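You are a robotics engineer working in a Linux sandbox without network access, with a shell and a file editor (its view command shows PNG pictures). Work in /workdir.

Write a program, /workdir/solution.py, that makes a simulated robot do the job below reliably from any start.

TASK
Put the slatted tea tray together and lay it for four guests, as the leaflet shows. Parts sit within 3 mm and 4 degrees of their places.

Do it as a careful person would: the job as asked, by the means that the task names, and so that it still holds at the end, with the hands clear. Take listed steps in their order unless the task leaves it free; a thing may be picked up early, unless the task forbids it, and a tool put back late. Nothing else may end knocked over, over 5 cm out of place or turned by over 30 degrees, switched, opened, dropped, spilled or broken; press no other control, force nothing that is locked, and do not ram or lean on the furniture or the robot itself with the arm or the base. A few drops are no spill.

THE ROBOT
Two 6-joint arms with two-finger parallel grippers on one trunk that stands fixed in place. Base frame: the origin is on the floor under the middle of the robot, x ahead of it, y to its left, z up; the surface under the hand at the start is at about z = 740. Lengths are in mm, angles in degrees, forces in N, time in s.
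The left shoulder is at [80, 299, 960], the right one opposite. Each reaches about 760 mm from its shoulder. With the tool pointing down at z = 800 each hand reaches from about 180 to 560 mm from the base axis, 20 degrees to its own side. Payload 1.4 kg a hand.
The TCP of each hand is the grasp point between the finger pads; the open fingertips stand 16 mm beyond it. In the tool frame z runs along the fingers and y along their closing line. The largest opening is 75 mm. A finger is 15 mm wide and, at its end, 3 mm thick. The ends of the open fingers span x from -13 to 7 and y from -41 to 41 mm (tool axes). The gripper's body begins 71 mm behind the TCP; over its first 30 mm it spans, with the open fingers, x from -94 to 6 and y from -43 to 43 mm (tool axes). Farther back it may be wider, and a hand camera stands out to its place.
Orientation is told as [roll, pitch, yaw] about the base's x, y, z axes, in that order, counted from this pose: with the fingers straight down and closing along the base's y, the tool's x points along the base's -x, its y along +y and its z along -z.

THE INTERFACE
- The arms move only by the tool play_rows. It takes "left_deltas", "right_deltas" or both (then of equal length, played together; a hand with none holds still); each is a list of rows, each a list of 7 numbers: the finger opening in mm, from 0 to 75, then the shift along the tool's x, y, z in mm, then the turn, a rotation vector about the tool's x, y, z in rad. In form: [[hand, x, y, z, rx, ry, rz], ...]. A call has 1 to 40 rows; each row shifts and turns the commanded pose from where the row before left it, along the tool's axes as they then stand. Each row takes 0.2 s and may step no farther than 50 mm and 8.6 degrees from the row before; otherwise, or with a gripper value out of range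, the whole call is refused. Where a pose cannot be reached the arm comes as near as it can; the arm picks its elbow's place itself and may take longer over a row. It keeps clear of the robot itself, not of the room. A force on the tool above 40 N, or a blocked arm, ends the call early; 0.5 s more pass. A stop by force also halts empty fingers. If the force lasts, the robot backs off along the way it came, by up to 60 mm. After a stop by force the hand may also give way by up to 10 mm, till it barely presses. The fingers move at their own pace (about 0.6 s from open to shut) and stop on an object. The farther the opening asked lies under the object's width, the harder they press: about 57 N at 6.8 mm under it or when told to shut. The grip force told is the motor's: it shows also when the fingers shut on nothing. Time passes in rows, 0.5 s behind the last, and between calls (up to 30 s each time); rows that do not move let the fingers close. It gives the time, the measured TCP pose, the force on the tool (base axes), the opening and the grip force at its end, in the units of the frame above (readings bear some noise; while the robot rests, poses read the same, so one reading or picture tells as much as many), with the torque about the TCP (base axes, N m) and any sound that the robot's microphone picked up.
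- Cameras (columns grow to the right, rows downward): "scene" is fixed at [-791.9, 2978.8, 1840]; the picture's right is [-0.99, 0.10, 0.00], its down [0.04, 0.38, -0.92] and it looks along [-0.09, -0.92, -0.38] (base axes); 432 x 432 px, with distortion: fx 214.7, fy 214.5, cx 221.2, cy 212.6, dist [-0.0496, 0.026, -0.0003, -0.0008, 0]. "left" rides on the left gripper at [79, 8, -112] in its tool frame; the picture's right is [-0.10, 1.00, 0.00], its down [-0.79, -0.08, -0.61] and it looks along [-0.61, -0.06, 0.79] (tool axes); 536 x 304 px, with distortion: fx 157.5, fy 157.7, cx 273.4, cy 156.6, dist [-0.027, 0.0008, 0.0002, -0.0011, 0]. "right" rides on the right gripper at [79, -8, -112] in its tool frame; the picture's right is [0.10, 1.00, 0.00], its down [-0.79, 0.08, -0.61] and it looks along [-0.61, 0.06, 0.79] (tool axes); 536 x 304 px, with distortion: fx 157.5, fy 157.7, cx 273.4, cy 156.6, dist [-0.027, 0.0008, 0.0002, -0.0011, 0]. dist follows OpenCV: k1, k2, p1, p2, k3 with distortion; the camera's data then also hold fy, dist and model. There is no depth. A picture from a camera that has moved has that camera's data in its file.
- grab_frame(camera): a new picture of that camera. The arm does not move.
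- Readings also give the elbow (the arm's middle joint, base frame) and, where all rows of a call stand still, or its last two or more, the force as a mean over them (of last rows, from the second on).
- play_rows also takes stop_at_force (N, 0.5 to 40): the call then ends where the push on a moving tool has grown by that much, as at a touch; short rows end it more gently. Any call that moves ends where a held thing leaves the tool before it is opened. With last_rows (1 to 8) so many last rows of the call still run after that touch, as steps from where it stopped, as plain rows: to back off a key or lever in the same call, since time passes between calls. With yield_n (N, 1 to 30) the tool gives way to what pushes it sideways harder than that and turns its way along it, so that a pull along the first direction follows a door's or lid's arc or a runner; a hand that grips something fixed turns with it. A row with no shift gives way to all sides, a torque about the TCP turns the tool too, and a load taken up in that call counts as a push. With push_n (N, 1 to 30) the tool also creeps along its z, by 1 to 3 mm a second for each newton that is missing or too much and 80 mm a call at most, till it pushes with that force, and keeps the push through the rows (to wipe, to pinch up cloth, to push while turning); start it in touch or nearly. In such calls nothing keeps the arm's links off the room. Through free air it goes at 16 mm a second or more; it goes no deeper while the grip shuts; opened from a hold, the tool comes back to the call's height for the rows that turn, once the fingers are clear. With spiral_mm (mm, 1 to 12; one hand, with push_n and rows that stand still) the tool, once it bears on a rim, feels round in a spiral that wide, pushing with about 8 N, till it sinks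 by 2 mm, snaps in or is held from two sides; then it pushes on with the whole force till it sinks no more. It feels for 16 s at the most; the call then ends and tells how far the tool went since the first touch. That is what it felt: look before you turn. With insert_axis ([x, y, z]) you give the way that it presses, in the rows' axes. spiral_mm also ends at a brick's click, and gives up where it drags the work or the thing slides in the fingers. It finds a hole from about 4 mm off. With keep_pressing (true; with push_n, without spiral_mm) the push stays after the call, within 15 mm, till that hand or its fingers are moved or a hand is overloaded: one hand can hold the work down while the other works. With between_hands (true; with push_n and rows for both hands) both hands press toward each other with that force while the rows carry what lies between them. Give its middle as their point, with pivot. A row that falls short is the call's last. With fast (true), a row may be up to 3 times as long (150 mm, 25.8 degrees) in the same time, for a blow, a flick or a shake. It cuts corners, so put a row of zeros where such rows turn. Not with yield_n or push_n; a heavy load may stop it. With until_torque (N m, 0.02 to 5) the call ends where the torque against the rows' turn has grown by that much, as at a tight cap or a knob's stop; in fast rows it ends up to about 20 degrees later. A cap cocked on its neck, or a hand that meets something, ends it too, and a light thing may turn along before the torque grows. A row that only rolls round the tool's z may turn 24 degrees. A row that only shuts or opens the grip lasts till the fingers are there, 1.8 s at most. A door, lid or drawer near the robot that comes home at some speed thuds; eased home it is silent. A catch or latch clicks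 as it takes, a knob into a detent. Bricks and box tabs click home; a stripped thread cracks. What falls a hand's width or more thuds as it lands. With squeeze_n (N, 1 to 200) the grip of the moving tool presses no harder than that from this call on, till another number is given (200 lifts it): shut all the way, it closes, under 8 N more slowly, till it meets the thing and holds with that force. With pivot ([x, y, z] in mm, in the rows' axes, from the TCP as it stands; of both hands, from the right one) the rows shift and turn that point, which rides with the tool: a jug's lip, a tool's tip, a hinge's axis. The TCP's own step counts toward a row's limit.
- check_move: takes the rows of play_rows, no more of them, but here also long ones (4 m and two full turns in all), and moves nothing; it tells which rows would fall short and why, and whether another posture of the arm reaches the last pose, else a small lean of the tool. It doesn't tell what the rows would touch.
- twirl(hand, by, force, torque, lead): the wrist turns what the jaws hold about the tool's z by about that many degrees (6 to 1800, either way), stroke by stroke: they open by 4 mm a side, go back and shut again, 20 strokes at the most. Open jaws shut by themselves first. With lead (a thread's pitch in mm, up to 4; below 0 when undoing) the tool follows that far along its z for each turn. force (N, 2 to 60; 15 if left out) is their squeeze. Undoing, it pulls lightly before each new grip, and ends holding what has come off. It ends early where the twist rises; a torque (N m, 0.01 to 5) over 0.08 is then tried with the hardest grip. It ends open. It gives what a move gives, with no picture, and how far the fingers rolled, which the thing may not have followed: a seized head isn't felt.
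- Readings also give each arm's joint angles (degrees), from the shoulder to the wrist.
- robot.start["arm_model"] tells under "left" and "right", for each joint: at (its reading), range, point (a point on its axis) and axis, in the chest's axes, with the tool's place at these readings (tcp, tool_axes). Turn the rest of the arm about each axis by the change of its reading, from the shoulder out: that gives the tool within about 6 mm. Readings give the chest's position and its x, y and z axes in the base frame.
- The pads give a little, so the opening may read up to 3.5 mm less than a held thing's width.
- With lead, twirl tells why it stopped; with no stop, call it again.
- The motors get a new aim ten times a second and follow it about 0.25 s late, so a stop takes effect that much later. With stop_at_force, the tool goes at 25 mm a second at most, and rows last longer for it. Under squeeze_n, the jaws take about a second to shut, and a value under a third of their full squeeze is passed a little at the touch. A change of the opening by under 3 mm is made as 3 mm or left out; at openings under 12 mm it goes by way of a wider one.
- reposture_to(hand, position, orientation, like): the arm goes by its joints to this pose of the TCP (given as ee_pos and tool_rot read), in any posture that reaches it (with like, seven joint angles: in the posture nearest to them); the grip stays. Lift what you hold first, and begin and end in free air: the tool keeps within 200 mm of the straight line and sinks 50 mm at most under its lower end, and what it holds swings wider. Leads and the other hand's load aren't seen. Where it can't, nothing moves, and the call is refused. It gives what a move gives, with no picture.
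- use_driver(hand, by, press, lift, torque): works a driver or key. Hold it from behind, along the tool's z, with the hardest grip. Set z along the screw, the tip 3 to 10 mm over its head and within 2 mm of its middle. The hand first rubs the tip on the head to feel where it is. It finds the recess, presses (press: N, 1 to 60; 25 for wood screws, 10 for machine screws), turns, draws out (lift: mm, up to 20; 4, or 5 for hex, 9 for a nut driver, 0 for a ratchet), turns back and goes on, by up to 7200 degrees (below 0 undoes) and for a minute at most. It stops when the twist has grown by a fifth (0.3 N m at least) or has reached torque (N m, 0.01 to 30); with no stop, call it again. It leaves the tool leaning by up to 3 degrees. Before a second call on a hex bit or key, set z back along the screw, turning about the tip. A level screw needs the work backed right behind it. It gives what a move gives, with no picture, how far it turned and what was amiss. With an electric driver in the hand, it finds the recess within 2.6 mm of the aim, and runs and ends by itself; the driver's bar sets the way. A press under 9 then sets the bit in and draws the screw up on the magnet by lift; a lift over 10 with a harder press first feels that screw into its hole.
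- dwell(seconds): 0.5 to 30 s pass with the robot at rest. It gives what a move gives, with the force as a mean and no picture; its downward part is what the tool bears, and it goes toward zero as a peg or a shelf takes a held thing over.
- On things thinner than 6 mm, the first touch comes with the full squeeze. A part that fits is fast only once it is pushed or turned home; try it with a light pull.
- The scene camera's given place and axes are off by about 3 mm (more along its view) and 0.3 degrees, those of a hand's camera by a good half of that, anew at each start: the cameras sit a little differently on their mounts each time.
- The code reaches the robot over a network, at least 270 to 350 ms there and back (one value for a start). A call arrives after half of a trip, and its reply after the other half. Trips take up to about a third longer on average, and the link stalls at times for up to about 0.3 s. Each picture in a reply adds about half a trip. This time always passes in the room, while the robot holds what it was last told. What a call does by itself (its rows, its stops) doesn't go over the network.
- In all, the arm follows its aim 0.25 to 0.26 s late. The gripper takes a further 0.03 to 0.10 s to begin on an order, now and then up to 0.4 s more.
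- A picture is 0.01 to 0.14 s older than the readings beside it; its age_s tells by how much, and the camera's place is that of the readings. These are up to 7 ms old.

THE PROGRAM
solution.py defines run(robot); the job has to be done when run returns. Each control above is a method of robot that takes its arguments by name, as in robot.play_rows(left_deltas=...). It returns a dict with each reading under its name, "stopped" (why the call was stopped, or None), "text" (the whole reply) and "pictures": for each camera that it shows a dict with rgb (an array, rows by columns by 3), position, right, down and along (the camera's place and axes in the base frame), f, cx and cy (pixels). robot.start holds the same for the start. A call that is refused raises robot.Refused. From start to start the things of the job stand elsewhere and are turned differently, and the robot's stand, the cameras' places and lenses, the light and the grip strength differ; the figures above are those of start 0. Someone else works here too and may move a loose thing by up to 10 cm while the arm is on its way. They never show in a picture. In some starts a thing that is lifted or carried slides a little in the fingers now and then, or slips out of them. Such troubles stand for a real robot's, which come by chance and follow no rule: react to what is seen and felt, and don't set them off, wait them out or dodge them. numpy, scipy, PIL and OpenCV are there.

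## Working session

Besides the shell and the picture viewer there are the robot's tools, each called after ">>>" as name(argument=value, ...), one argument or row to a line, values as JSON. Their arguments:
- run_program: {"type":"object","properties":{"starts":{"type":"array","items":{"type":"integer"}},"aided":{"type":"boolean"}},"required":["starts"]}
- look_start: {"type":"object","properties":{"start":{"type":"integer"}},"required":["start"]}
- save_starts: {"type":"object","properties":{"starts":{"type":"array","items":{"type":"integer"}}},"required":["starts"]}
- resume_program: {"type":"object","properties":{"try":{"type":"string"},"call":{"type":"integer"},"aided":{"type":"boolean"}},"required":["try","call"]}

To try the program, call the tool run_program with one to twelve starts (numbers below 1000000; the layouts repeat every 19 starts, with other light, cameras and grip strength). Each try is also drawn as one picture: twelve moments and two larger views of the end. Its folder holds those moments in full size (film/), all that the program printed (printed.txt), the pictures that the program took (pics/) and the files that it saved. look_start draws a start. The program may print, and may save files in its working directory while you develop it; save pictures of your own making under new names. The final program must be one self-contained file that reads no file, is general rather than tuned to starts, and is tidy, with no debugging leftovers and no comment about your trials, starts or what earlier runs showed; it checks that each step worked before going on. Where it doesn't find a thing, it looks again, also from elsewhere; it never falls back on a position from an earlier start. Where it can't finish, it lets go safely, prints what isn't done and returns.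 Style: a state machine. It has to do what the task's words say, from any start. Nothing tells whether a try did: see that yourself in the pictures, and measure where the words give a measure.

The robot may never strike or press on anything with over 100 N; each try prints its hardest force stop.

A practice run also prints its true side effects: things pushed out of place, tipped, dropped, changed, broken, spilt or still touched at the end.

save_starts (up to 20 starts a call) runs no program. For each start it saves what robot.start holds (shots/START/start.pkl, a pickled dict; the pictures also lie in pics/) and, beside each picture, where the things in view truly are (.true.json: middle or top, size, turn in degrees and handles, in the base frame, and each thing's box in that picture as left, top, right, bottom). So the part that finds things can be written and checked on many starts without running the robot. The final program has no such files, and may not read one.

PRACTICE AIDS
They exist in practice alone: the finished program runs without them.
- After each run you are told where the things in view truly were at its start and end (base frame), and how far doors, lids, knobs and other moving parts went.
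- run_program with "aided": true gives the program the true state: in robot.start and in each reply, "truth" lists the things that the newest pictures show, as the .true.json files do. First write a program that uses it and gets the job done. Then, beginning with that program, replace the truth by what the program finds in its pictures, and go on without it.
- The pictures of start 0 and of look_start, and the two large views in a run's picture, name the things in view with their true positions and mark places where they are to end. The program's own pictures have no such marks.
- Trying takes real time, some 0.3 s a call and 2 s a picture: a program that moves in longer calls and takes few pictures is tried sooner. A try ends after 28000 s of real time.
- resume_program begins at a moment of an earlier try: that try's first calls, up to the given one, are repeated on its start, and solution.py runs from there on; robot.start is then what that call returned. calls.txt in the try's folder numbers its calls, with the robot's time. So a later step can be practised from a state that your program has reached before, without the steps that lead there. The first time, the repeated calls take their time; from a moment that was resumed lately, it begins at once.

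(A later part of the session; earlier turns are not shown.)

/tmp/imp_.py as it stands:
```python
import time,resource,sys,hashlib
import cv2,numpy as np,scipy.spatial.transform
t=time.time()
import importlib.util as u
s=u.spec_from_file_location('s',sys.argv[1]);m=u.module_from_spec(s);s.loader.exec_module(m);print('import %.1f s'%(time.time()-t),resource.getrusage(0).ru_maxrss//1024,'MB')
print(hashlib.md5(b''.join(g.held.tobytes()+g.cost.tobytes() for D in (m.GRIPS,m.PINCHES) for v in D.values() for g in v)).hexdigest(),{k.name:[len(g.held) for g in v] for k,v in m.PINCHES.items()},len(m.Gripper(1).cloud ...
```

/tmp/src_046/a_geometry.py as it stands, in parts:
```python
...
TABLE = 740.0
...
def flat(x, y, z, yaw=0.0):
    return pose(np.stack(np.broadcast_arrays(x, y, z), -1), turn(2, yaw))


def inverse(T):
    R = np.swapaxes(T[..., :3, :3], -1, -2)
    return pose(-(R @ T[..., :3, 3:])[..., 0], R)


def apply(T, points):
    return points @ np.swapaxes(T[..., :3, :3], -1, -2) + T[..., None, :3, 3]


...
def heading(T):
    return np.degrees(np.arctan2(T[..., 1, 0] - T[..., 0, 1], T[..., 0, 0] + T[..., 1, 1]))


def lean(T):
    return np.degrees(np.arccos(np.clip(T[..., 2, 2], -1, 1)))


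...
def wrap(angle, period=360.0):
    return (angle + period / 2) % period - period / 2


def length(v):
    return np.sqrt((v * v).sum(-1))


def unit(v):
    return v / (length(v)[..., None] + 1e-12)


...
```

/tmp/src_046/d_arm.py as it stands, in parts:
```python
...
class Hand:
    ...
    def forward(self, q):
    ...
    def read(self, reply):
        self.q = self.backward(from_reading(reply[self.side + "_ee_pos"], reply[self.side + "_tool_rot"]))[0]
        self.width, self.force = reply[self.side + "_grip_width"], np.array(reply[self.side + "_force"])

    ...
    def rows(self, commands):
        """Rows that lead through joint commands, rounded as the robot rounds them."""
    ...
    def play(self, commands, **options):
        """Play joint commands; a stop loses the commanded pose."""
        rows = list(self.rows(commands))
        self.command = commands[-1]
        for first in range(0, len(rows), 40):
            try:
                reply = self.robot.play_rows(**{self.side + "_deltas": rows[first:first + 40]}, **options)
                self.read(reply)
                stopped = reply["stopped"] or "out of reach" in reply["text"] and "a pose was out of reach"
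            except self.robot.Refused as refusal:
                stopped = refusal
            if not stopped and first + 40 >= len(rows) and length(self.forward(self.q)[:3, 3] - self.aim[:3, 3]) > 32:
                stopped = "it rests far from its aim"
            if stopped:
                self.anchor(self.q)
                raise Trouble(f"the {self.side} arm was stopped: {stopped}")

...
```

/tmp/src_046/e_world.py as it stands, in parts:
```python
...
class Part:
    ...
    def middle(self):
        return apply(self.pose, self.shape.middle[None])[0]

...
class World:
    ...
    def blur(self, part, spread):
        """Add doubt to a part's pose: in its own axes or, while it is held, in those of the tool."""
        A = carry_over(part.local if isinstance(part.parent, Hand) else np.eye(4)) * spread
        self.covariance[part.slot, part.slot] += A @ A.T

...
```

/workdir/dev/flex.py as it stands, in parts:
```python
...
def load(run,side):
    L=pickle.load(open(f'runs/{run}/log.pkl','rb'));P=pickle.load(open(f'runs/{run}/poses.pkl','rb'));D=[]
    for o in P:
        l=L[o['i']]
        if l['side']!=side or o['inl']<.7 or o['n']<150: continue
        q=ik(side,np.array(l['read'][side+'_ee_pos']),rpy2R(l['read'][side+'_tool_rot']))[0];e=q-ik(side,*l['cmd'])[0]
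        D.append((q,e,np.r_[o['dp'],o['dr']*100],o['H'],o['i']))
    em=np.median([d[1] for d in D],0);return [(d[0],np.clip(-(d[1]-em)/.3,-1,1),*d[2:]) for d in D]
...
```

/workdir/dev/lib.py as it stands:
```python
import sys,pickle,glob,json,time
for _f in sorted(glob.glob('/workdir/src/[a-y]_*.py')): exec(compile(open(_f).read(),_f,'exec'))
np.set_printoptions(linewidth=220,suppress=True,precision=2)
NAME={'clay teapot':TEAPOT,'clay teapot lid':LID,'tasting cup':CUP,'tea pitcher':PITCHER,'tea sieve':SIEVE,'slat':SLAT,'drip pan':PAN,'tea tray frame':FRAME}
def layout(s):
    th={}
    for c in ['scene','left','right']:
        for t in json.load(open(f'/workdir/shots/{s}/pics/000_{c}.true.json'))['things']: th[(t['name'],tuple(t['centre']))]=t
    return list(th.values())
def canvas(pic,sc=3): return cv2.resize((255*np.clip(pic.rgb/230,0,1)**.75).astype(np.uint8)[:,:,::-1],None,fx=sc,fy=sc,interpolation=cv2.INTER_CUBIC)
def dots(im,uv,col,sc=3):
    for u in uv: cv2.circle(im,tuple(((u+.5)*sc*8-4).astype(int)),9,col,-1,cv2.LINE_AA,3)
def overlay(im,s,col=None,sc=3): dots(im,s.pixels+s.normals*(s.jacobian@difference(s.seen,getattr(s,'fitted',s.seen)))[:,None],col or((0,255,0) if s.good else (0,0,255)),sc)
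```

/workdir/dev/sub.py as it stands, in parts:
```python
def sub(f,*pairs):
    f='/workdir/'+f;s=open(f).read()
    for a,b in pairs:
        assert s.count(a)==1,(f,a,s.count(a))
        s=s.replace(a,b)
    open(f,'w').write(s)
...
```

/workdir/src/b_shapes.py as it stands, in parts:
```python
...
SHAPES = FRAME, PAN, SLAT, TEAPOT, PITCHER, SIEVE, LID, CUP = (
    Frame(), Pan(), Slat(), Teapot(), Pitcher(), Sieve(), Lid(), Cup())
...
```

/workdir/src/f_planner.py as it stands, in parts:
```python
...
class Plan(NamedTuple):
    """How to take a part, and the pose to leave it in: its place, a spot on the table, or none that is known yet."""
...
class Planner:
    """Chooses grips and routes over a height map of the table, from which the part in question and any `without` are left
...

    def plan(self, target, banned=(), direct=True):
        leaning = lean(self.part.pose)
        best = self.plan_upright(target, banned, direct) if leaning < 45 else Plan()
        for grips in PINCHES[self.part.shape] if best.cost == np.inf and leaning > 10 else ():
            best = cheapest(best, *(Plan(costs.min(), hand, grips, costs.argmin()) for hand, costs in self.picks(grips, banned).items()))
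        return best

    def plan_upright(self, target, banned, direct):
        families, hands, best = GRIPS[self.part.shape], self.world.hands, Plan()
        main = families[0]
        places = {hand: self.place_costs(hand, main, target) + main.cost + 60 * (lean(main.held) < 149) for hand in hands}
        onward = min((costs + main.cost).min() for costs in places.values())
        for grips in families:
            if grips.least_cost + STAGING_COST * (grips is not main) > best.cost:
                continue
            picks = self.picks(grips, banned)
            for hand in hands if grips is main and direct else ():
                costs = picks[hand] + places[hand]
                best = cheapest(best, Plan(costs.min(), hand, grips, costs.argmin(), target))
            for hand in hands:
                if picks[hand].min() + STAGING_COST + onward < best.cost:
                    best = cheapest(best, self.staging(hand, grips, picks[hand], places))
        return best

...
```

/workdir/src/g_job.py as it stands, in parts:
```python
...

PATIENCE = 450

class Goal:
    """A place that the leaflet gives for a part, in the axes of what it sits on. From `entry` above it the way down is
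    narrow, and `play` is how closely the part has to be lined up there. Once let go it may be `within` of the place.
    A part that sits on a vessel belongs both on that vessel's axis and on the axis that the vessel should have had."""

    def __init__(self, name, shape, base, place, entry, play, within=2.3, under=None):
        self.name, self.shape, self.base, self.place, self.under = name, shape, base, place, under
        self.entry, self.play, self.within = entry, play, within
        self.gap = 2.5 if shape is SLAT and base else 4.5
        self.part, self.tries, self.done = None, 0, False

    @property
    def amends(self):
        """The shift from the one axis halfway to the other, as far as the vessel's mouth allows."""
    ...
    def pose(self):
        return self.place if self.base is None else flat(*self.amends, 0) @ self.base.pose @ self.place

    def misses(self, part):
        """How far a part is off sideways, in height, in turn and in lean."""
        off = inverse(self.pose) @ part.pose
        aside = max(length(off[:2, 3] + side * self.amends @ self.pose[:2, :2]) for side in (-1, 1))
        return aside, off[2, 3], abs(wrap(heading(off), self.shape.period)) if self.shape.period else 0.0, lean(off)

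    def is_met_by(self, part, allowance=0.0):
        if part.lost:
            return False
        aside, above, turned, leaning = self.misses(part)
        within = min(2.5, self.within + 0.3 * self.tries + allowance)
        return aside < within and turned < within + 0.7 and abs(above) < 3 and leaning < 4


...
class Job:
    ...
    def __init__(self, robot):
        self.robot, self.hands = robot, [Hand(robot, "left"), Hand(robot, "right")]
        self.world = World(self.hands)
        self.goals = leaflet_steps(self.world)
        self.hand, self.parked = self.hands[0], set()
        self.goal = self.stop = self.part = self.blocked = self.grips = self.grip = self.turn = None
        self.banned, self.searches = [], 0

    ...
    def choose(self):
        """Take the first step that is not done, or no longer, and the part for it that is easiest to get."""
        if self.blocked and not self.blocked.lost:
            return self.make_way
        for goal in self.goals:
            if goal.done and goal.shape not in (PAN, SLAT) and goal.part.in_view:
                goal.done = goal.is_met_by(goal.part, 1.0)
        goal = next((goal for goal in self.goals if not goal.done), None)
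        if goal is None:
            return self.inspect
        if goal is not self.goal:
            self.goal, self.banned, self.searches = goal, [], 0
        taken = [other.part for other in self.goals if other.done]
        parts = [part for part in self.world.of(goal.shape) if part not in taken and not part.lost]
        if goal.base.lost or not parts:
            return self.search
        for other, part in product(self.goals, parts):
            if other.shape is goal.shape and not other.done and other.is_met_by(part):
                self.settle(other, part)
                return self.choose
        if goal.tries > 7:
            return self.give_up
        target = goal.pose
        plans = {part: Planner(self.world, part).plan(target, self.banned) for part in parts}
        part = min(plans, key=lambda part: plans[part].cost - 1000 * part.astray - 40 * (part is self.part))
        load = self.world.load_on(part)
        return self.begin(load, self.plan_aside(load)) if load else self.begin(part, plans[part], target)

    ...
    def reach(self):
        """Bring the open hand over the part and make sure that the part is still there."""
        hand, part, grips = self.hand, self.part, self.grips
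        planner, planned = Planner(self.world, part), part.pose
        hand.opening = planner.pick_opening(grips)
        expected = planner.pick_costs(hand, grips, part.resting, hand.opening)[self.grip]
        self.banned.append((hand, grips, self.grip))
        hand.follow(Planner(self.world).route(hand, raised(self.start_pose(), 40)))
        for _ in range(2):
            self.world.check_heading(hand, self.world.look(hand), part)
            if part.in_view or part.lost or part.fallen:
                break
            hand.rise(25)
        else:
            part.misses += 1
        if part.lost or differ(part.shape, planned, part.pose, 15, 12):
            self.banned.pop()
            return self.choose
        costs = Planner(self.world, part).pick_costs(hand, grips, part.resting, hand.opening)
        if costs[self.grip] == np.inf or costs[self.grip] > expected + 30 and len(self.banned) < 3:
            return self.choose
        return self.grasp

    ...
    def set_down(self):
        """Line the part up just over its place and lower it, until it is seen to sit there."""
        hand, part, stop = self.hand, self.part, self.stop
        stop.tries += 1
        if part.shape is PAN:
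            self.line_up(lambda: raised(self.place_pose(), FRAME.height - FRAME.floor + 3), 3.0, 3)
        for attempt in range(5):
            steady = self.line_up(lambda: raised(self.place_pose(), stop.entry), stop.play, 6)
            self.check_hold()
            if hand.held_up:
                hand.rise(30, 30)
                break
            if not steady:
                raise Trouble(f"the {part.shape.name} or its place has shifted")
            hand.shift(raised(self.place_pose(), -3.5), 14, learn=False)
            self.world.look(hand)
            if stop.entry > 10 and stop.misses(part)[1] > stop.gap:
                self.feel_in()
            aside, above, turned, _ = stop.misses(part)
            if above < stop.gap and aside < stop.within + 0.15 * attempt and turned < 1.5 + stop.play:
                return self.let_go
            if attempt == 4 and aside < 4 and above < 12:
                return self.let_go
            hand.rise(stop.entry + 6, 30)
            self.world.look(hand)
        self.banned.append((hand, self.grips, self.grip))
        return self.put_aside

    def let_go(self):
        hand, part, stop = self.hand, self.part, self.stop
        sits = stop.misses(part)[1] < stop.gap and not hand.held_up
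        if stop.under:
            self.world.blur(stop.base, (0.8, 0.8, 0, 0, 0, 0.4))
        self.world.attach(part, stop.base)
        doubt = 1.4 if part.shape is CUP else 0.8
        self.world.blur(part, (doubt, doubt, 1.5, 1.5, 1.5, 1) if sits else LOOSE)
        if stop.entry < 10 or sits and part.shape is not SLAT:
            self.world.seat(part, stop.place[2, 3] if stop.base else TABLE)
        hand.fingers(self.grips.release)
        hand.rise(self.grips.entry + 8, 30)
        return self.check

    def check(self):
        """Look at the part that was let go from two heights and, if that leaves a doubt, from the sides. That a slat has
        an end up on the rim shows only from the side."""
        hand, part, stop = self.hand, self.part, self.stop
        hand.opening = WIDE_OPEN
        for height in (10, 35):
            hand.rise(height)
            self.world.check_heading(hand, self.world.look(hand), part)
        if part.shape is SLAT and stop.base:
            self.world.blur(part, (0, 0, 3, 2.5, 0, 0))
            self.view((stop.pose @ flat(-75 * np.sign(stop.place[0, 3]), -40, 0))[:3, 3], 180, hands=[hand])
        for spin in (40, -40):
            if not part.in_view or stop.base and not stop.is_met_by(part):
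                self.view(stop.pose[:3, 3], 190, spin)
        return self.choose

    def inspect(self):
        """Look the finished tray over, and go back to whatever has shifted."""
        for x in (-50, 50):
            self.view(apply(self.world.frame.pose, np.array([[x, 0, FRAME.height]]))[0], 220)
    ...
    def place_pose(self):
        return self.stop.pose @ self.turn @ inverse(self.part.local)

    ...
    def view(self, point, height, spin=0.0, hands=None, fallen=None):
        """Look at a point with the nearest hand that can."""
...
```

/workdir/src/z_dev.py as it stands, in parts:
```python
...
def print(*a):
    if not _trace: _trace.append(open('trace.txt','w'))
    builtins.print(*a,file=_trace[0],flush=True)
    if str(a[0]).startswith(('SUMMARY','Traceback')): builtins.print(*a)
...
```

```bash
cd /workdir && awk '/reach pitcher/{p=1} /reach (teapot|sieve|lid|cup)/{p=0} p' runs/048_start402/trace.txt | grep -v "grasp \[" | sed -E 's/inhand.*//; s/M\[.*T\[/T[/' | cut -c1-150 | head -120
```

```text
  1738s reach pitcher right fam 0 at [ 393.3 -477.   739.6] lean 0 tilt 10 to ('pitcher', array([446.4, -56.3]))
  1744s grasp 
  1764s carry width 56.8
   1270 r see  1  P0.92   
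   1272 r see 10F P0.83   est [-1.3 -1.6 23.8] yaw -0.6 lean 0.7 TRUE [-2.2 -0.4 25. ] yaw 0.0 tilt 1 
  1770s set_down 
   1274 r see 10F P0.80   est [ 1.2 -0.9  8.5] yaw 0.2 lean 0.3 TRUE [-0.1 -1.1  9. ] yaw 0.0 tilt 1 
   1277 r see  9F P0.79   est [1.6 0.1 6.6] yaw 0.4 lean 0.4 TRUE [-0.1  0.4  8. ] yaw 0.0 tilt 1 
   1280 r see  9F P0.79   est [0.9 1.3 7.2] yaw 0.5 lean 0.3 TRUE [-0.8  1.1  8. ] yaw 0.0 tilt 1 
   1283 r see  9F P0.80   est [1.7 0.4 8.2] yaw 0.1 lean 0.3 TRUE [-0.1  0.4  9. ] yaw -1.0 tilt 1 
   1286 r see  9F P0.80   est [0.6 0.8 6.8] yaw 0.2 lean 0.4 TRUE [-1.5  0.4  8. ] yaw -1.0 tilt 1 
   1289 r see  9F P0.80   est [-2.5  0.7  4.2] yaw -0.4 lean 0.3 TRUE [-3.6  1.1  5. ] yaw -1.0 tilt 0 
   1291 r see  8F P0.77   est [-0.6 -0.8 -1.2] yaw -0.6 lean 0.4 TRUE [-2.2 -0.4  0. ] yaw -1.0 tilt 0 
  1797s check width 64.8
   1295 r see 12F P0.90   est [-1.4 -0.8 -0. ] yaw -0.5 lean 0.0 TRUE [-2.2 -0.4  0. ] yaw -1.0 tilt 0 T[455.0, -47.0, 821.0] 44.0 0
   1297 r see 12F P0.89   est [-1.4 -0.8 -0. ] yaw -0.6 lean 0.0 TRUE [-2.2 -0.4  0. ] yaw -1.0 tilt 0 T[455.0, -47.0, 821.0] 44.0 0
   1299 r see 11F P0.90   est [-1.4 -0.8 -0. ] yaw -0.8 lean 0.0 TRUE [-2.2 -0.4  0. ] yaw -1.0 tilt 0 T[455.0, -47.0, 821.0] 44.0 0
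   1301 r see 10F P0.93   est [-1.3 -1.   0. ] yaw -0.5 lean 0.0 TRUE [-2.2 -0.4  0. ] yaw -1.0 tilt 0 T[455.0, -47.0, 821.0] 44.0 0
  1809s reach pitcher right fam 0 at [446.  -57.9 788.4] lean 0 tilt 10 to ('pitcher', array([446.2, -56.3]))
  1812s grasp 
  1837s carry width 56.8
   1322 r see  9F P0.80   est [-3.8 -1.4 27.5] yaw -0.7 lean 1.4 TRUE [-3.6 -1.8 28. ] yaw -1.0 tilt 1 
   1324 r see  9F P0.78   est [-1.7 -2.  24.6] yaw -0.5 lean 0.1 TRUE [-3.6 -1.8 25. ] yaw 0.0 tilt 1 
  1839s set_down 
   1326 r see  8F P0.77   est [-0.3  0.6  7.5] yaw 0.3 lean 0.1 TRUE [-1.5  0.4  9. ] yaw 0.0 tilt 0 
   1329 r see  8F P0.77   est [-0.7  0.8  6.4] yaw 0.3 lean 0.2 TRUE [-2.2  1.1  8. ] yaw 0.0 tilt 0 
   1332 r see  9F P0.75   est [ 2.  -0.   6.6] yaw 0.2 lean 0.2 TRUE [-0.1  0.4  8. ] yaw 0.0 tilt 1 
   1335 r see  9F P0.75   est [-0.1  0.3  9.2] yaw 0.5 lean 0.4 TRUE [-1.5  0.4 10. ] yaw 0.0 tilt 0 
   1338 r see  9F P0.78   est [-0.3  0.9  9.6] yaw -0.3 lean 0.5 TRUE [-2.2  1.1 11. ] yaw -1.0 tilt 1 
   1341 r see  9F P0.73   est [-0.3 -0.   6.2] yaw 0.3 lean 0.3 TRUE [-2.2 -0.4  8. ] yaw 0.0 tilt 1 
   1343 r see  8F P0.75   est [-0.9  0.4 -1.6] yaw -0.1 lean 0.2 TRUE [-2.9  0.4  0. ] yaw -1.0 tilt 0 
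  1866s check width 64.8
   1347 r see 12F P0.87   est [-1.7  0.4 -0. ] yaw -0.2 lean 0.0 TRUE [-2.9  0.4  0. ] yaw -1.0 tilt 0 T[454.0, -47.0, 821.0] 44.0 0
   1349 r see 12F P0.87   est [-1.8  0.3 -0. ] yaw -0.1 lean 0.0 TRUE [-2.9  0.4  0. ] yaw -1.0 tilt 0 T[454.0, -47.0, 821.0] 44.0 0
   1351 r see 11F P0.92   est [-1.7  0.2 -0. ] yaw -0.2 lean 0.0 TRUE [-2.9  0.4  0. ] yaw -1.0 tilt 0 T[454.0, -47.0, 821.0] 44.0 0
  2004s reach pitcher right fam 0 at [444.7 -57.6 788.5] lean 0 tilt 10 to ('pitcher', array([446.2, -55.6]))
  2009s grasp 
  2024s carry width 56.8
   1444 r see 11F P0.78   est [-1.6 -0.3 29.9] yaw 0.6 lean 1.0 TRUE [-1.5 -1.1 30. ] yaw -1.0 tilt 0 
   1446 r see 10F P0.80   est [-0.6 -0.4 21.2] yaw 0.2 lean 0.3 TRUE [-2.2 -0.4 22. ] yaw -1.0 tilt 0 
  2026s set_down 
   1448 r see  9F P0.74   est [ 1.4 -0.8  9.8] yaw -0.2 lean 0.2 TRUE [-0.1 -1.1 11. ] yaw -1.0 tilt 1 
   1451 r see  9F P0.78   est [-0.3 -0.9  5.5] yaw -0.0 lean 0.4 TRUE [-1.5 -1.1  7. ] yaw -1.0 tilt 1 
   1454 r see  8F P0.77   est [ 0.3 -0.2  3.7] yaw 0.3 lean 0.4 TRUE [-0.8 -0.4  5. ] yaw -1.0 tilt 0 
   1457 r see  9F P0.76   est [0.1 0.8 8.3] yaw -0.1 lean 0.2 TRUE [-1.5  0.4 10. ] yaw -1.0 tilt 1 
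   1460 r see  9F P0.75   est [-0.8  0.5  7.8] yaw -0.1 lean 0.2 TRUE [-2.9  0.4  9. ] yaw -1.0 tilt 1 
   1463 r see  9F P0.77   est [0.1 0.4 8.7] yaw -0.1 lean 0.3 TRUE [-1.5  0.4 10. ] yaw -1.0 tilt 0 
   1465 r see  8F P0.77   est [-0.4  0.5 -1.4] yaw -0.2 lean 0.2 TRUE [-2.2 -0.4  0. ] yaw -1.0 tilt 0 
  2053s check width 64.8
   1469 r see 13F P0.91   est [-1.3  0.6 -0. ] yaw -0.2 lean 0.0 TRUE [-2.2 -0.4  0. ] yaw -1.0 tilt 0 T[455.0, -47.0, 821.0] 44.0 0
   1471 r see 12F P0.83   est [-1.4  0.5 -0. ] yaw -0.1 lean 0.0 TRUE [-2.2 -0.4  0. ] yaw -1.0 tilt 0 T[455.0, -47.0, 821.0] 44.0 0
  2727s reach pitcher right fam 0 at [445.2 -55.7 840.3] lean 0 tilt 10 to ('table', array([ 275., -195.]))
  2732s grasp 
  2742s carry width 57.2
   1927 r see  9F P0.94   
   1929 r see  3F P0.97   est [-2.9  0.5 25.2] yaw 0.0 lean 0.4 
  2747s set_aside 
   1931 r see  3F P1.00   est [-1.4 -0.6  6.6] yaw 0.0 lean 0.2 
   1933 r see  3F P0.88   est [-0.5 -0.2 -0.1] yaw 0.0 lean 0.1 
  2756s check width 67.1
   1937 r see  4F P1.00   est [-0.4  0.2  0. ] yaw -0.0 lean 0.0 T[288.0, -190.0, 753.0] -66.0 0
   1939 r see  6F P1.00   est [-0.1  0.2  0. ] yaw 0.0 lean 0.0 T[288.0, -190.0, 753.0] -66.0 0
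  2760s reach pitcher right fam 0 at [445.4 -56.9 788.3] lean 0 tilt 10 to ('pitcher', array([446.9, -55.3]))
  2763s grasp 
  2775s carry width 56.8
   1948 r see  7F P0.77   est [-4.1  2.  26.6] yaw -0.5 lean 1.6 TRUE [-3.6  1.1 27. ] yaw -1.0 tilt 1 
   1950 r see  7F P0.78   est [ 0.7  0.3 22.3] yaw 0.4 lean 0.2 TRUE [-0.1  0.4 23. ] yaw 0.0 tilt 0 
  2776s set_down 
   1952 r see  7F P0.80   est [1.4 0.3 8.5] yaw 0.2 lean 0.4 TRUE [-0.1  0.4 10. ] yaw -1.0 tilt 1 
   1955 r see  7F P0.77   est [ 0.7 -1.   7.6] yaw 0.2 lean 0.1 TRUE [-0.8 -0.4  9. ] yaw -1.0 tilt 1 
   1958 r see  7F P0.80   est [-0.3  0.1  6.5] yaw -0.2 lean 0.4 TRUE [-2.2 -0.4  8. ] yaw -1.0 tilt 1 
   1960 r see  7F P0.74   est [-1.2  0.8 -1.7] yaw -0.3 lean 0.3 TRUE [-2.9  0.4  0. ] yaw -1.0 tilt 0 
   1962 r see  7F P0.79   est [-3.5  1.3  7.2] yaw -0.2 lean 0.3 TRUE [-5.1  1.1  9. ] yaw -1.0 tilt 1 
   1964 r see  7F P0.79   est [-1.3  0.6  8.3] yaw -0.0 lean 0.1 TRUE [-2.9  0.4 10. ] yaw -1.0 tilt 1 
   1967 r see  7F P0.78   est [-0.1  0.6  8.3] yaw 0.5 lean 0.4 TRUE [-1.5  0.4 10. ] yaw 0.0 tilt 1 
   1970 r see  7F P0.78   est [1.4 0.  9.3] yaw 0.2 lean 0.2 TRUE [-0.8 -0.4 11. ] yaw -1.0 tilt 0 
   1973 r see  7F P0.78   est [ 0.8 -0.6  8.1] yaw -0.1 lean 0.2 TRUE [-1.5 -1.1 10. ] yaw -1.0 tilt 1 
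   1976 r see  7F P0.74   est [ 0.8 -0.8  7.7] yaw 0.0 lean 0.2 TRUE [-1.5 -1.1  9. ] yaw -1.0 tilt 1 
   1979 r see  7F P0.81   est [-1.2 -1.2  7.4] yaw -0.4 lean 0.3 TRUE [-2.9 -1.1  9. ] yaw -1.0 tilt 1 
   1981 r see  7F P0.80   est [-1.5 -0.2 -1.8] yaw -0.3 lean 0.2 TRUE [-3.6 -0.4  0. ] yaw -1.0 tilt 1 
   1983 r see  7F P0.76   est [-0.6  0.  12.8] yaw -0.1 lean 0.3 TRUE [-2.9  0.4 15. ] yaw -1.0 tilt 1 
   1985 r see  7F P0.82   est [2.7 0.2 9.4] yaw 0.4 lean 0.3 TRUE [-0.1  0.4 11. ] yaw 0.0 tilt 1 
   1988 r see  7F P0.78   est [ 1.1 -0.3 10.2] yaw -0.2 lean 0.5 TRUE [-1.5  0.4 12. ] yaw -1.0 tilt 1 
   1991 r see  7F P0.79   est [ 0.8 -0.4  8.1] yaw -0.0 lean 0.1 TRUE [-2.2 -0.4 10. ] yaw -1.0 tilt 1 
   1994 r see  7F P0.82   est [0.7 0.7 8.2] yaw 0.2 lean 0.1 TRUE [-2.2  1.1 10. ] yaw -1.0 tilt 1 
   1997 r see  7F P0.82   est [1.8 0.6 7.7] yaw 0.1 lean 0.4 TRUE [-1.5  0.4 10. ] yaw -1.0 tilt 1 
   2000 r see  7F P0.80   est [-1.3  1.5  5.1] yaw 0.2 lean 0.6 TRUE [-3.6  1.1  7. ] yaw -1.0 tilt 1 
   2002 r see  7F P0.79   est [-1.5  1.6 -2. ] yaw -0.1 lean 0.1 TRUE [-4.3  1.8  0. ] yaw -1.0 tilt 1 
   2004 r see  7F P0.77   est [-3.8  1.7  6.7] yaw -0.2 lean 0.5 TRUE [-5.8  1.8  9. ] yaw -1.0 tilt 1 
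   2006 r see  7F P0.80   est [-0.6  1.2  9.2] yaw 0.1 lean 0.3 TRUE [-2.9  0.4 11. ] yaw 0.0 tilt 1 
   2009 r see  7F P0.79   est [-1.1 -0.2  6.4] yaw -0.2 lean 0.4 TRUE [-3.6 -0.4  8. ] yaw -1.0 tilt 1 
   2012 r see  7F P0.79   est [ 1.3 -1.3 11.1] yaw -0.0 lean 0.3 TRUE [-1.5 -1.1 13. ] yaw -1.0 tilt 1 
   2015 r see  7F P0.80   est [ 0.3 -0.   8.6] yaw -0.3 lean 0.3 TRUE [-2.9  0.4 11. ] yaw -1.0 tilt 1 
   2017 r see  7F P0.79   est [-2.2  1.2 -2.2] yaw -0.3 lean 0.1 TRUE [-5.1  1.1  0. ] yaw -1.0 tilt 1 
   2019 r see  7F P0.82   est [-3.5  1.3  8.2] yaw -0.2 lean 0.3 TRUE [-5.8  1.8 10. ] yaw 0.0 tilt 1 
   2021 r see  7F P0.78   est [ 2.   0.9 11.8] yaw 0.3 lean 0.5 TRUE [-0.8  1.1 14. ] yaw 0.0 tilt 1 
   2024 r see  7F P0.78   est [0.3 0.4 6.9] yaw 0.2 lean 0.4 TRUE [-2.2 -0.4  9. ] yaw 0.0 tilt 1 
   2026 r see  7F P0.77   est [-2.4  1.  -2.2] yaw -0.2 lean 0.0 TRUE [-5.1  1.1  0. ] yaw 0.0 tilt 1 
  2866s check width 64.8
   2030 r see 12F P0.88   est [-4.1  0.6 -0. ] yaw 0.1 lean 0.0 TRUE [-5.8  0.4  0. ] yaw 0.0 tilt 0 T[452.0, -49.0, 821.0] 45.0 0
   2032 r see 13F P0.87   est [-4.4  0.5 -0. ] yaw 0.1 lean 0.0 TRUE [-5.8  0.4  0. ] yaw 0.0 tilt 0 T[452.0, -49.0, 821.0] 45.0 0
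   2034 r see 14F P0.94   est [-4.2  0.5 -0. ] yaw 0.2 lean 0.1 TRUE [-5.8  0.4  0. ] yaw 0.0 tilt 0 T[452.0, -49.0, 821.0] 45.0 0
   2036 r see 11F P0.92   est [-4.3  0.2 -0. ] yaw 0.4 lean 0.1 TRUE [-5.8  0.4  0. ] yaw 0.0 tilt 0 T[452.0, -49.0, 821.0] 45.0 0
  2877s reach pitcher right fam 0 at [443.6 -58.1 788.5] lean 0 tilt 10 to ('pitcher', array([446.9, -55.3]))
  2881s grasp 
  2902s carry width 56.8
   2054 r see  7F P0.79   est [-7.2  1.9 28. ] yaw 0.6 lean 1.0 TRUE [-7.2  1.8 28. ] yaw 0.0 tilt 1 
   2056 r see  7F P0.81   est [ 2.5 -1.  27.5] yaw -0.2 lean 0.6 TRUE [ 0.6 -1.8 29. ] yaw 0.0 tilt 1 
  2904s set_down 
   2058 r see  7F P0.82   est [-0.4 -1.3  7.3] yaw -0.1 lean 0.2 TRUE [-2.2 -1.8  8. ] yaw 0.0 tilt 0 
   2061 r see  7F P0.78   est [0.2 0.5 5.5] yaw -0.0 lean 0.2 TRUE [-1.5  0.4  7. ] yaw 0.0 tilt 1 
   2063 r see  7F P0.79   est [ 0.8  1.  -1.2] yaw -0.0 lean 0.1 TRUE [-1.5  0.4  0. ] yaw 0.0 tilt 1 
   2065 r see  7F P0.82   est [-1.1  1.2  8.3] yaw -0.1 lean 0.7 TRUE [-2.2  1.1 10. ] yaw 0.0 tilt 1 
   2067 r see  7F P0.81   est [ 1.  -0.8  9.6] yaw -0.2 lean 0.1 TRUE [-1.5 -1.1 11. ] yaw 0.0 tilt 1 
   2070 r see  7F P0.82   est [ 1.5 -1.4  8.3] yaw -0.4 lean 0.5 TRUE [-1.5 -1.1 10. ] yaw 0.0 tilt 1 
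   2073 r see  7F P0.78   est [0.1 0.6 7.3] yaw -0.3 lean 0.1 TRUE [-2.2  1.1  9. ] yaw 0.0 tilt 1 
   2075 r see  7F P0.78   est [ 0.2  0.6 -1.6] yaw -0.3 lean 0.2 TRUE [-2.2  1.1  0. ] yaw 0.0 tilt 1 
  2930s check width 64.8
   2079 r see 12F P0.90   est [-1.3  0.5 -0. ] yaw 0.0 lean 0.0 TRUE [-2.9  0.4  0. ] yaw 0.0 tilt 0 T[454.0, -47.0, 821.0] 45.0 0
   2081 r see 13F P0.86   est [-1.4  0.5 -0. ] yaw -0.1 lean 0.0 TRUE [-2.9  0.4  0. ] yaw 0.0 tilt 0 T[454.0, -47.0, 821.0] 45.0 0
```

```bash
cd /workdir && cat dev/fin.py; cat dev/runlib.py | head -40; ls runs | cut -c1-3 | uniq -c | tr '\n' ' '
```

```text
# worst true errors at the end of aided runs, from the last truth of each part
import sys,os
from runlib import *
for name in sorted(os.listdir('/workdir/runs')):
    if not name.startswith(tuple(sys.argv[1:])) or not os.path.exists(f'/workdir/runs/{name}/log.pkl'): continue
    L=pickle.load(open(f'/workdir/runs/{name}/log.pkl','rb'));ts=[l['truth'] for l in L['looks'] if l['state']=='inspect' and l['truth']][-2:]
    if not ts: print(name,'no inspect');continue
    T={(t['name'],*np.round(np.array(t['centre'][:2])/15)):t for tt in ts for t in tt if t['name'] in NAME};F=[t for t in T.values() if t['name']=='tea tray frame'][0];B=inverse(flat(*F['centre'][:2],0,F['yaw']));w={}
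    G={PAN:[(0,0,760,0)],SLAT:[(x,0,782,0) for x in range(-100,101,40)],TEAPOT:[(-59,35,816,0)],PITCHER:[(60,35,821,180)],LID:[(-60,35,851,0)],SIEVE:[(60,35,853,0)],CUP:[(x,-47,804,0) for x in (-93,-31,31,93)]}
    for t in T.values():
        sh=NAME[t['name']]
        if sh is FRAME: continue
        p=apply(B,np.array([t['centre']]))[0];g=min(G[sh],key=lambda g:length(p-g[:3]));w[sh.name]=np.maximum(w.get(sh.name,0),(length(p-g[:3]),abs(wrap(t['yaw']-F['yaw']-g[3],sh.period)) if sh.period else 0,t['tilt']))
    print(name,' '.join(f"{k[-7:]} {v[0]:.1f}"+(f'/{v[1]:.0f}' if v[1] else '')+(f' TILT{v[2]}' if v[2]>1 else '')+('!!' if v[0]>2.7 or v[1]>3 else '') for k,v in w.items()))
from lib import *
from PIL import Image
class Run:
    def __init__(s,name):
        s.dir=f'/workdir/runs/{name}';s.L=pickle.load(open(s.dir+'/log.pkl','rb'));s.looks={l['n']:l for l in s.L['looks'] if l['n']}
        files=sorted([f for f in glob.glob(s.dir+'/pics/*.png') if '/000_' not in f],key=lambda f:int(f.split('/')[-1].split('_')[0]));s.calls=[c for c in s.L['log'] if isinstance(c[2],dict)]
        grabs=[i+1 for i,c in enumerate(s.calls) if c[0]=='grab_frame'];s.file=dict(zip(grabs,files))
        if len(files)!=len(grabs): print('COUNT',len(files),len(grabs))
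    def pic(s,n):
        l=s.looks[n];side=l['side'];shot=dict(s.calls[n-1][2]['pictures'][side]);shot['rgb']=np.array(Image.open(s.file[n]).convert('RGB'))
        p=Picture(shot,WOOD);p.mask(Gripper(1 if side=='left' else -1),l['width'],l['mount']);return p
    def parts(s,n):
        by={x.name:x for x in SHAPES};return [(by[a],T,v,lost) for a,T,v,lost in s.looks[n]['parts']]
    def draw(s,n,sc=3,crop=None,mark=True):
        p=s.pic(n);im=canvas(p,sc);back=inverse(s.looks[n]['cam']);P=s.parts(n)
        for i,(sh,T,v,lost) in enumerate(P if mark else []):
            g=Sighting(sh,back@T);g.trace(p,[(a,inverse(back@b)) for j,(a,b,_,l) in enumerate(P) if j!=i and not l]);dots(im,g.pixels,(0,255,0) if v else (0,0,255) if lost else (255,128,0),sc)
        if crop: im=im[crop[1]*sc:crop[3]*sc,crop[0]*sc:crop[2]*sc]
        return np.ascontiguousarray(im[::-1,::-1])
def sheet(ims,cols,name='v/a.png'):
    while len(ims)%cols: ims.append(np.zeros_like(ims[0]))
    cv2.imwrite('/workdir/'+name,np.vstack([np.hstack(ims[i:i+cols]) for i in range(0,len(ims),cols)]))
if __name__=='__main__':
    R=Run(sys.argv[1]);mode=sys.argv[2];ns=[int(a) for a in sys.argv[3:]]
    ims=[R.draw(n,*((6,(213,90,333,200)) if mode[0]=='c' else (3,(150,50,400,250)) if mode[0]=='m' else (2,None) if mode[0]=='s' else (3,None)),mark=not mode.endswith('-')) for n in ns]
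    for im,n in zip(ims,ns): cv2.putText(im,str(n),(5,20),0,.7,(0,255,255),2)
    sheet(ims,min(len(ims),2) if mode[0] in 'cms' else 1)
      1 002       1 003       1 004       3 005       1 006       1 007       1 008       3 009       1 010       1 011       3 012       4 013       1 014       1 015       1 016       1 017       1 018       1 019       8 020       1 021       1 022      12 023       6 024      10 025      10 026      12 027      12 028      12 029      12 030      12 031      12 032      12 033       6 034       8 035       1 036       1 037       1 038       1 039       1 040       6 041      12 042      12 043       1 044      12 045       6 046       1 047      12 048 
```

```bash
cd /workdir/dev && cat > touch.py <<'E'
import sys,os
from runlib import *
by={x.name:x for x in SHAPES};rows={}
for name in sorted(os.listdir('/workdir/runs')):
    if not name.startswith(tuple(sys.argv[1:])) or not os.path.exists(f'/workdir/runs/{name}/log.pkl'): continue
    L=pickle.load(open(f'/workdir/runs/{name}/log.pkl','rb'))['looks']
    for i,l in enumerate(L[:-2]):
        if l['state']!='set_down' or L[i+1]['state']!='check' or not l['truth']: continue
        out=[]
        for m in (l,L[i+1],L[i+2]):
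            F=[t for t in m['truth'] or [] if t['name']=='tea tray frame']
            if not F: break
            Fe=m['parts'][0][1];F=F[0];yaw=F['yaw']+(180 if abs(wrap(F['yaw']-heading(Fe)))>90 else 0);Ft=flat(*F['centre'][:2],TABLE,yaw)
            if m is l:
                tool=(l['cam']@inverse(l['mount']))[:3,3]
                k=min(range(1,len(l['parts'])),key=lambda k:length(apply(l['parts'][k][1],by[l['parts'][k][0]].middle[None])[0]-tool)+100*(l['parts'][k][0] in('slat','drip pan')))
                nm=l['parts'][k][0];sh=by[nm]
                if length(apply(l['parts'][k][1],sh.middle[None])[0]-tool)>22 or sh not in (TEAPOT,PITCHER,CUP): break
            if k>=len(m['parts']) or m['parts'][k][0]!=nm: break
            e=(inverse(Fe)@m['parts'][k][1])[:3,3]
            ts=[apply(inverse(Ft),np.array([t['centre']]))[0]-(1 if sh is TEAPOT else 0)*np.array([np.cos(np.radians(t['yaw']-yaw)),np.sin(np.radians(t['yaw']-yaw)),0]) for t in m['truth'] if NAME.get(t['name']) is sh]
            if not ts: break
            t=min(ts,key=lambda t:length(t[:2]-e[:2]));ray=unit(e+(0,0,sh.height*.8)-apply(inverse(Fe),l['cam'][None,:3,3])[0]);h=unit(ray[:2])
            d=e[:2]-t[:2];out+=[d@h,d@(-h[1],h[0])]
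            if m is l: out+=[e[2]-FRAME.height,length(ray[:2])/-ray[2],t[2]-sh.height/2-FRAME.height]
        else: rows.setdefault(nm,[]).append(out)
for nm,r in rows.items():
    r=np.array(r);r=r[np.abs(r[:,4])<1.1];r=r[np.abs(r[:,:2]).max(1)<6]
    print(nm,len(r),'cols: along across dz slope tz | along1 across1 along2 across2');print(' mean',r.mean(0).round(2));print(' sd  ',r.std(0).round(2))
    x=-r[:,2]*r[:,3]
    for c in (0,5,7):
        p=np.polyfit(x,r[:,c],1);print('  col',c,'fit',p.round(2),'rms',np.sqrt((r[:,c]**2).mean()).round(2),'->',(r[:,c]-np.polyval(p,x)).std().round(2),'geom',np.sqrt(((r[:,c]-x)**2).mean()).round(2))
E
python3 -c "
import numpy as np;np.set_printoptions(suppress=True,linewidth=200)
import sys;sys.argv=['touch.py','04'];exec(open('touch.py').read())"
```

```text
pitcher 71 cols: along across dz slope tz | along1 across1 along2 across2
 mean [ 0.59  0.13 -1.06  1.45  0.01  0.17  0.12  0.17  0.13]
 sd   [1.21 0.68 0.73 0.74 0.12 0.68 0.52 0.65 0.52]
  col 0 fit [ 0.75 -0.56] rms 1.34 -> 0.85 geom 1.3
  col 5 fit [ 0.28 -0.27] rms 0.7 -> 0.6 geom 1.7
  col 7 fit [ 0.23 -0.19] rms 0.67 -> 0.59 geom 1.72
teapot 59 cols: along across dz slope tz | along1 across1 along2 across2
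 mean [-0.06  0.26 -0.37  2.43 -0.35 -0.09  0.28 -0.05  0.27]
 sd   [0.78 0.43 0.66 1.38 0.36 0.57 0.53 0.56 0.51]
  col 0 fit [ 0.4  -0.38] rms 0.79 -> 0.57 geom 1.31
  col 5 fit [ 0.12 -0.18] rms 0.58 -> 0.55 geom 1.57
  col 7 fit [ 0.07 -0.11] rms 0.57 -> 0.56 geom 1.61
cup 208 cols: along across dz slope tz | along1 across1 along2 across2
 mean [-0.33 -0.17  0.26  0.87  0.05 -0.26 -0.08 -0.28 -0.07]
 sd   [0.89 0.53 0.68 0.46 0.22 0.49 0.49 0.48 0.47]
  col 0 fit [ 0.91 -0.15] rms 0.95 -> 0.61 geom 0.62
  col 5 fit [ 0.15 -0.23] rms 0.56 -> 0.48 geom 0.77
  col 7 fit [ 0.1  -0.26] rms 0.56 -> 0.48 geom 0.8
```

```bash
cd /workdir && cp -r src /tmp/src_048 && cat > /tmp/e.py <<'E'
import sys;sys.path.insert(0,'/workdir/dev')
from sub import sub
sub('src/d_arm.py',
("""            if not stopped and first + 40 >= len(rows) and length(self.forward(self.q)[:3, 3] - self.aim[:3, 3]) > 32:
""","""            lag, lever = (length(self.aim[:3, 3] - point) for point in (self.forward(self.q)[:3, 3], self.shoulder))
            if not stopped and first + 40 >= len(rows) and lag > 20 + 0.04 * lever:
"""))
sub('src/f_planner.py',
("""    def plan(self, target, banned=(), direct=True):
        leaning = lean(self.part.pose)
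        best = self.plan_upright(target, banned, direct) if leaning < 45 else Plan()
""","""    def plan(self, target, banned, failed=(), direct=True):
        \"\"\"The best plan for a target; grips that would not take the part (banned) or not set it down (failed) cost more.\"\"\"
        leaning = lean(self.part.pose)
        best = self.plan_upright(target, banned, failed, direct) if leaning < 45 else Plan()
"""),
("""    def plan_upright(self, target, banned, direct):""","""    def plan_upright(self, target, banned, failed, direct):"""),
("""        onward = min((costs + main.cost).min() for costs in places.values())
""","""        for hand, grip in failed:
            places[hand][main.kind == main.kind[grip]] += 40
        onward = min((costs + main.cost).min() for costs in places.values())
"""))
sub('src/g_job.py',
("PATIENCE = 450","PATIENCE = 700"),
("""    A part that sits on a vessel belongs both on that vessel's axis and on the axis that the vessel should have had.\"\"\"
""","""    A part that sits on a vessel belongs both on that vessel's axis and on the axis that the vessel should have had.
    While it is held, a part looks to be `trim` off from where it proves to be when it is let go.\"\"\"
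"""),
("""        self.part, self.tries, self.done = None, 0, False
""","""        self.part, self.tries, self.done, self.failed, self.trim = None, 0, False, [], np.zeros(2)
"""),
("""    def misses(self, part):
        \"\"\"How far a part is off sideways, in height, in turn and in lean.\"\"\"
        off = inverse(self.pose) @ part.pose
""","""    def aim(self, part):
        return flat(*self.trim * isinstance(part.parent, Hand), 0) @ self.pose

    def misses(self, part):
        \"\"\"How far a part is off sideways, in height, in turn and in lean.\"\"\"
        off = inverse(self.aim(part)) @ part.pose
"""),
("within = min(2.5, self.within + 0.3 * self.tries + allowance)","within = min(2.5, self.within + 0.25 * self.tries + allowance)"),
("self.grips = self.grip = self.turn = None","self.grips = self.grip = self.turn = self.released = None"),
("Planner(self.world, part).plan(target, self.banned) for part in parts}","Planner(self.world, part).plan(target, self.banned, goal.failed) for part in parts}"),
("""        self.banned.pop()
        for goal in self.goals:
""","""        self.banned = []
        for goal in self.goals:
"""),
("""        self.banned.append((hand, self.grips, self.grip))
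        return self.put_aside
""","""        stop.failed.append((hand, self.grip))
        return self.put_aside
"""),
("""        if stop.under:
            self.world.blur(stop.base""","""        self.released = part.pose - stop.pose
        if stop.under:
            self.world.blur(stop.base"""),
("""                self.view(stop.pose[:3, 3], 190, spin)
        return self.choose
""","""                self.view(stop.pose[:3, 3], 190, spin)
        change = (self.released - (part.pose - stop.pose))[:3, 3]
        if part.shape is not SLAT and length(change) < 5:
            stop.trim = 0.8 * change[:2]
        return self.choose
"""),
("return self.stop.pose @ self.turn @ inverse(self.part.local)","return self.stop.aim(self.part) @ self.turn @ inverse(self.part.local)"))
E
python3 /tmp/e.py && grep -n "\.plan(\|plan_upright(" -r src dev/*.py | head -20; python3 build.py
```

```text
src/g_job.py:121:        plans = {part: Planner(self.world, part).plan(target, self.banned, goal.failed) for part in parts}
src/g_job.py:358:        return Planner(self.world, part, without).plan(raised(self.world.frame.pose, 150), self.banned, direct=False)
src/f_planner.py:223:        best = self.plan_upright(target, banned, failed, direct) if leaning < 45 else Plan()
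src/f_planner.py:228:    def plan_upright(self, target, banned, failed, direct):
dev/final_042.py:1684:        best = self.plan_upright(target, banned, direct) if leaning < 45 else Plan()
dev/final_042.py:1689:    def plan_upright(self, target, banned, direct):
dev/final_042.py:1931:        plans = {part: Planner(self.world, part).plan(target, self.banned) for part in parts}
dev/final_042.py:1935:            self.part, plan = load, Planner(self.world, load).plan(load.pose, self.banned, direct=False)
dev/mem.py:10:    P=peak('init',lambda:Planner(W,p));peak('plan',lambda:P.plan(g.pose));peak('stage',lambda:P.plan(g.pose,direct=False))
dev/mem.py:14:        pl=peak('fallen',lambda:Planner(W,p).plan(g.pose))
dev/mem.py:15:    else: pl=P.plan(g.pose)
dev/plan.py:21:            tg=g.pose;plans={p:Planner(W,p).plan(tg) for p in parts};p=min(plans,key=lambda p:plans[p][0]);c,h,gr,k,spot=plans[p];spot=None if spot is tg else spot
dev/t3.py:9:    t0=time.time();c,h,gr,k,spot=Planner(W,p).plan(target)
dev/t5.py:7:        t0=time.time();c,h,gr,k,spot=Planner(W,p).plan(W.frame.pose@flat(-60,35,48))
```

```bash
cd /workdir && sed -i 's/\.plan(tg)/.plan(tg,())/' dev/plan.py && python3 /tmp/imp_.py solution.py
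```

```text
import 3.8 s 120 MB
9cfd1a56c57469250217990187f0517b {'drip pan': [], 'slat': [792], 'teapot': [1732, 1650], 'pitcher': [1920], 'sieve': [1920, 288], 'lid': [1920, 120], 'cup': [1920, 1920]} 608
```

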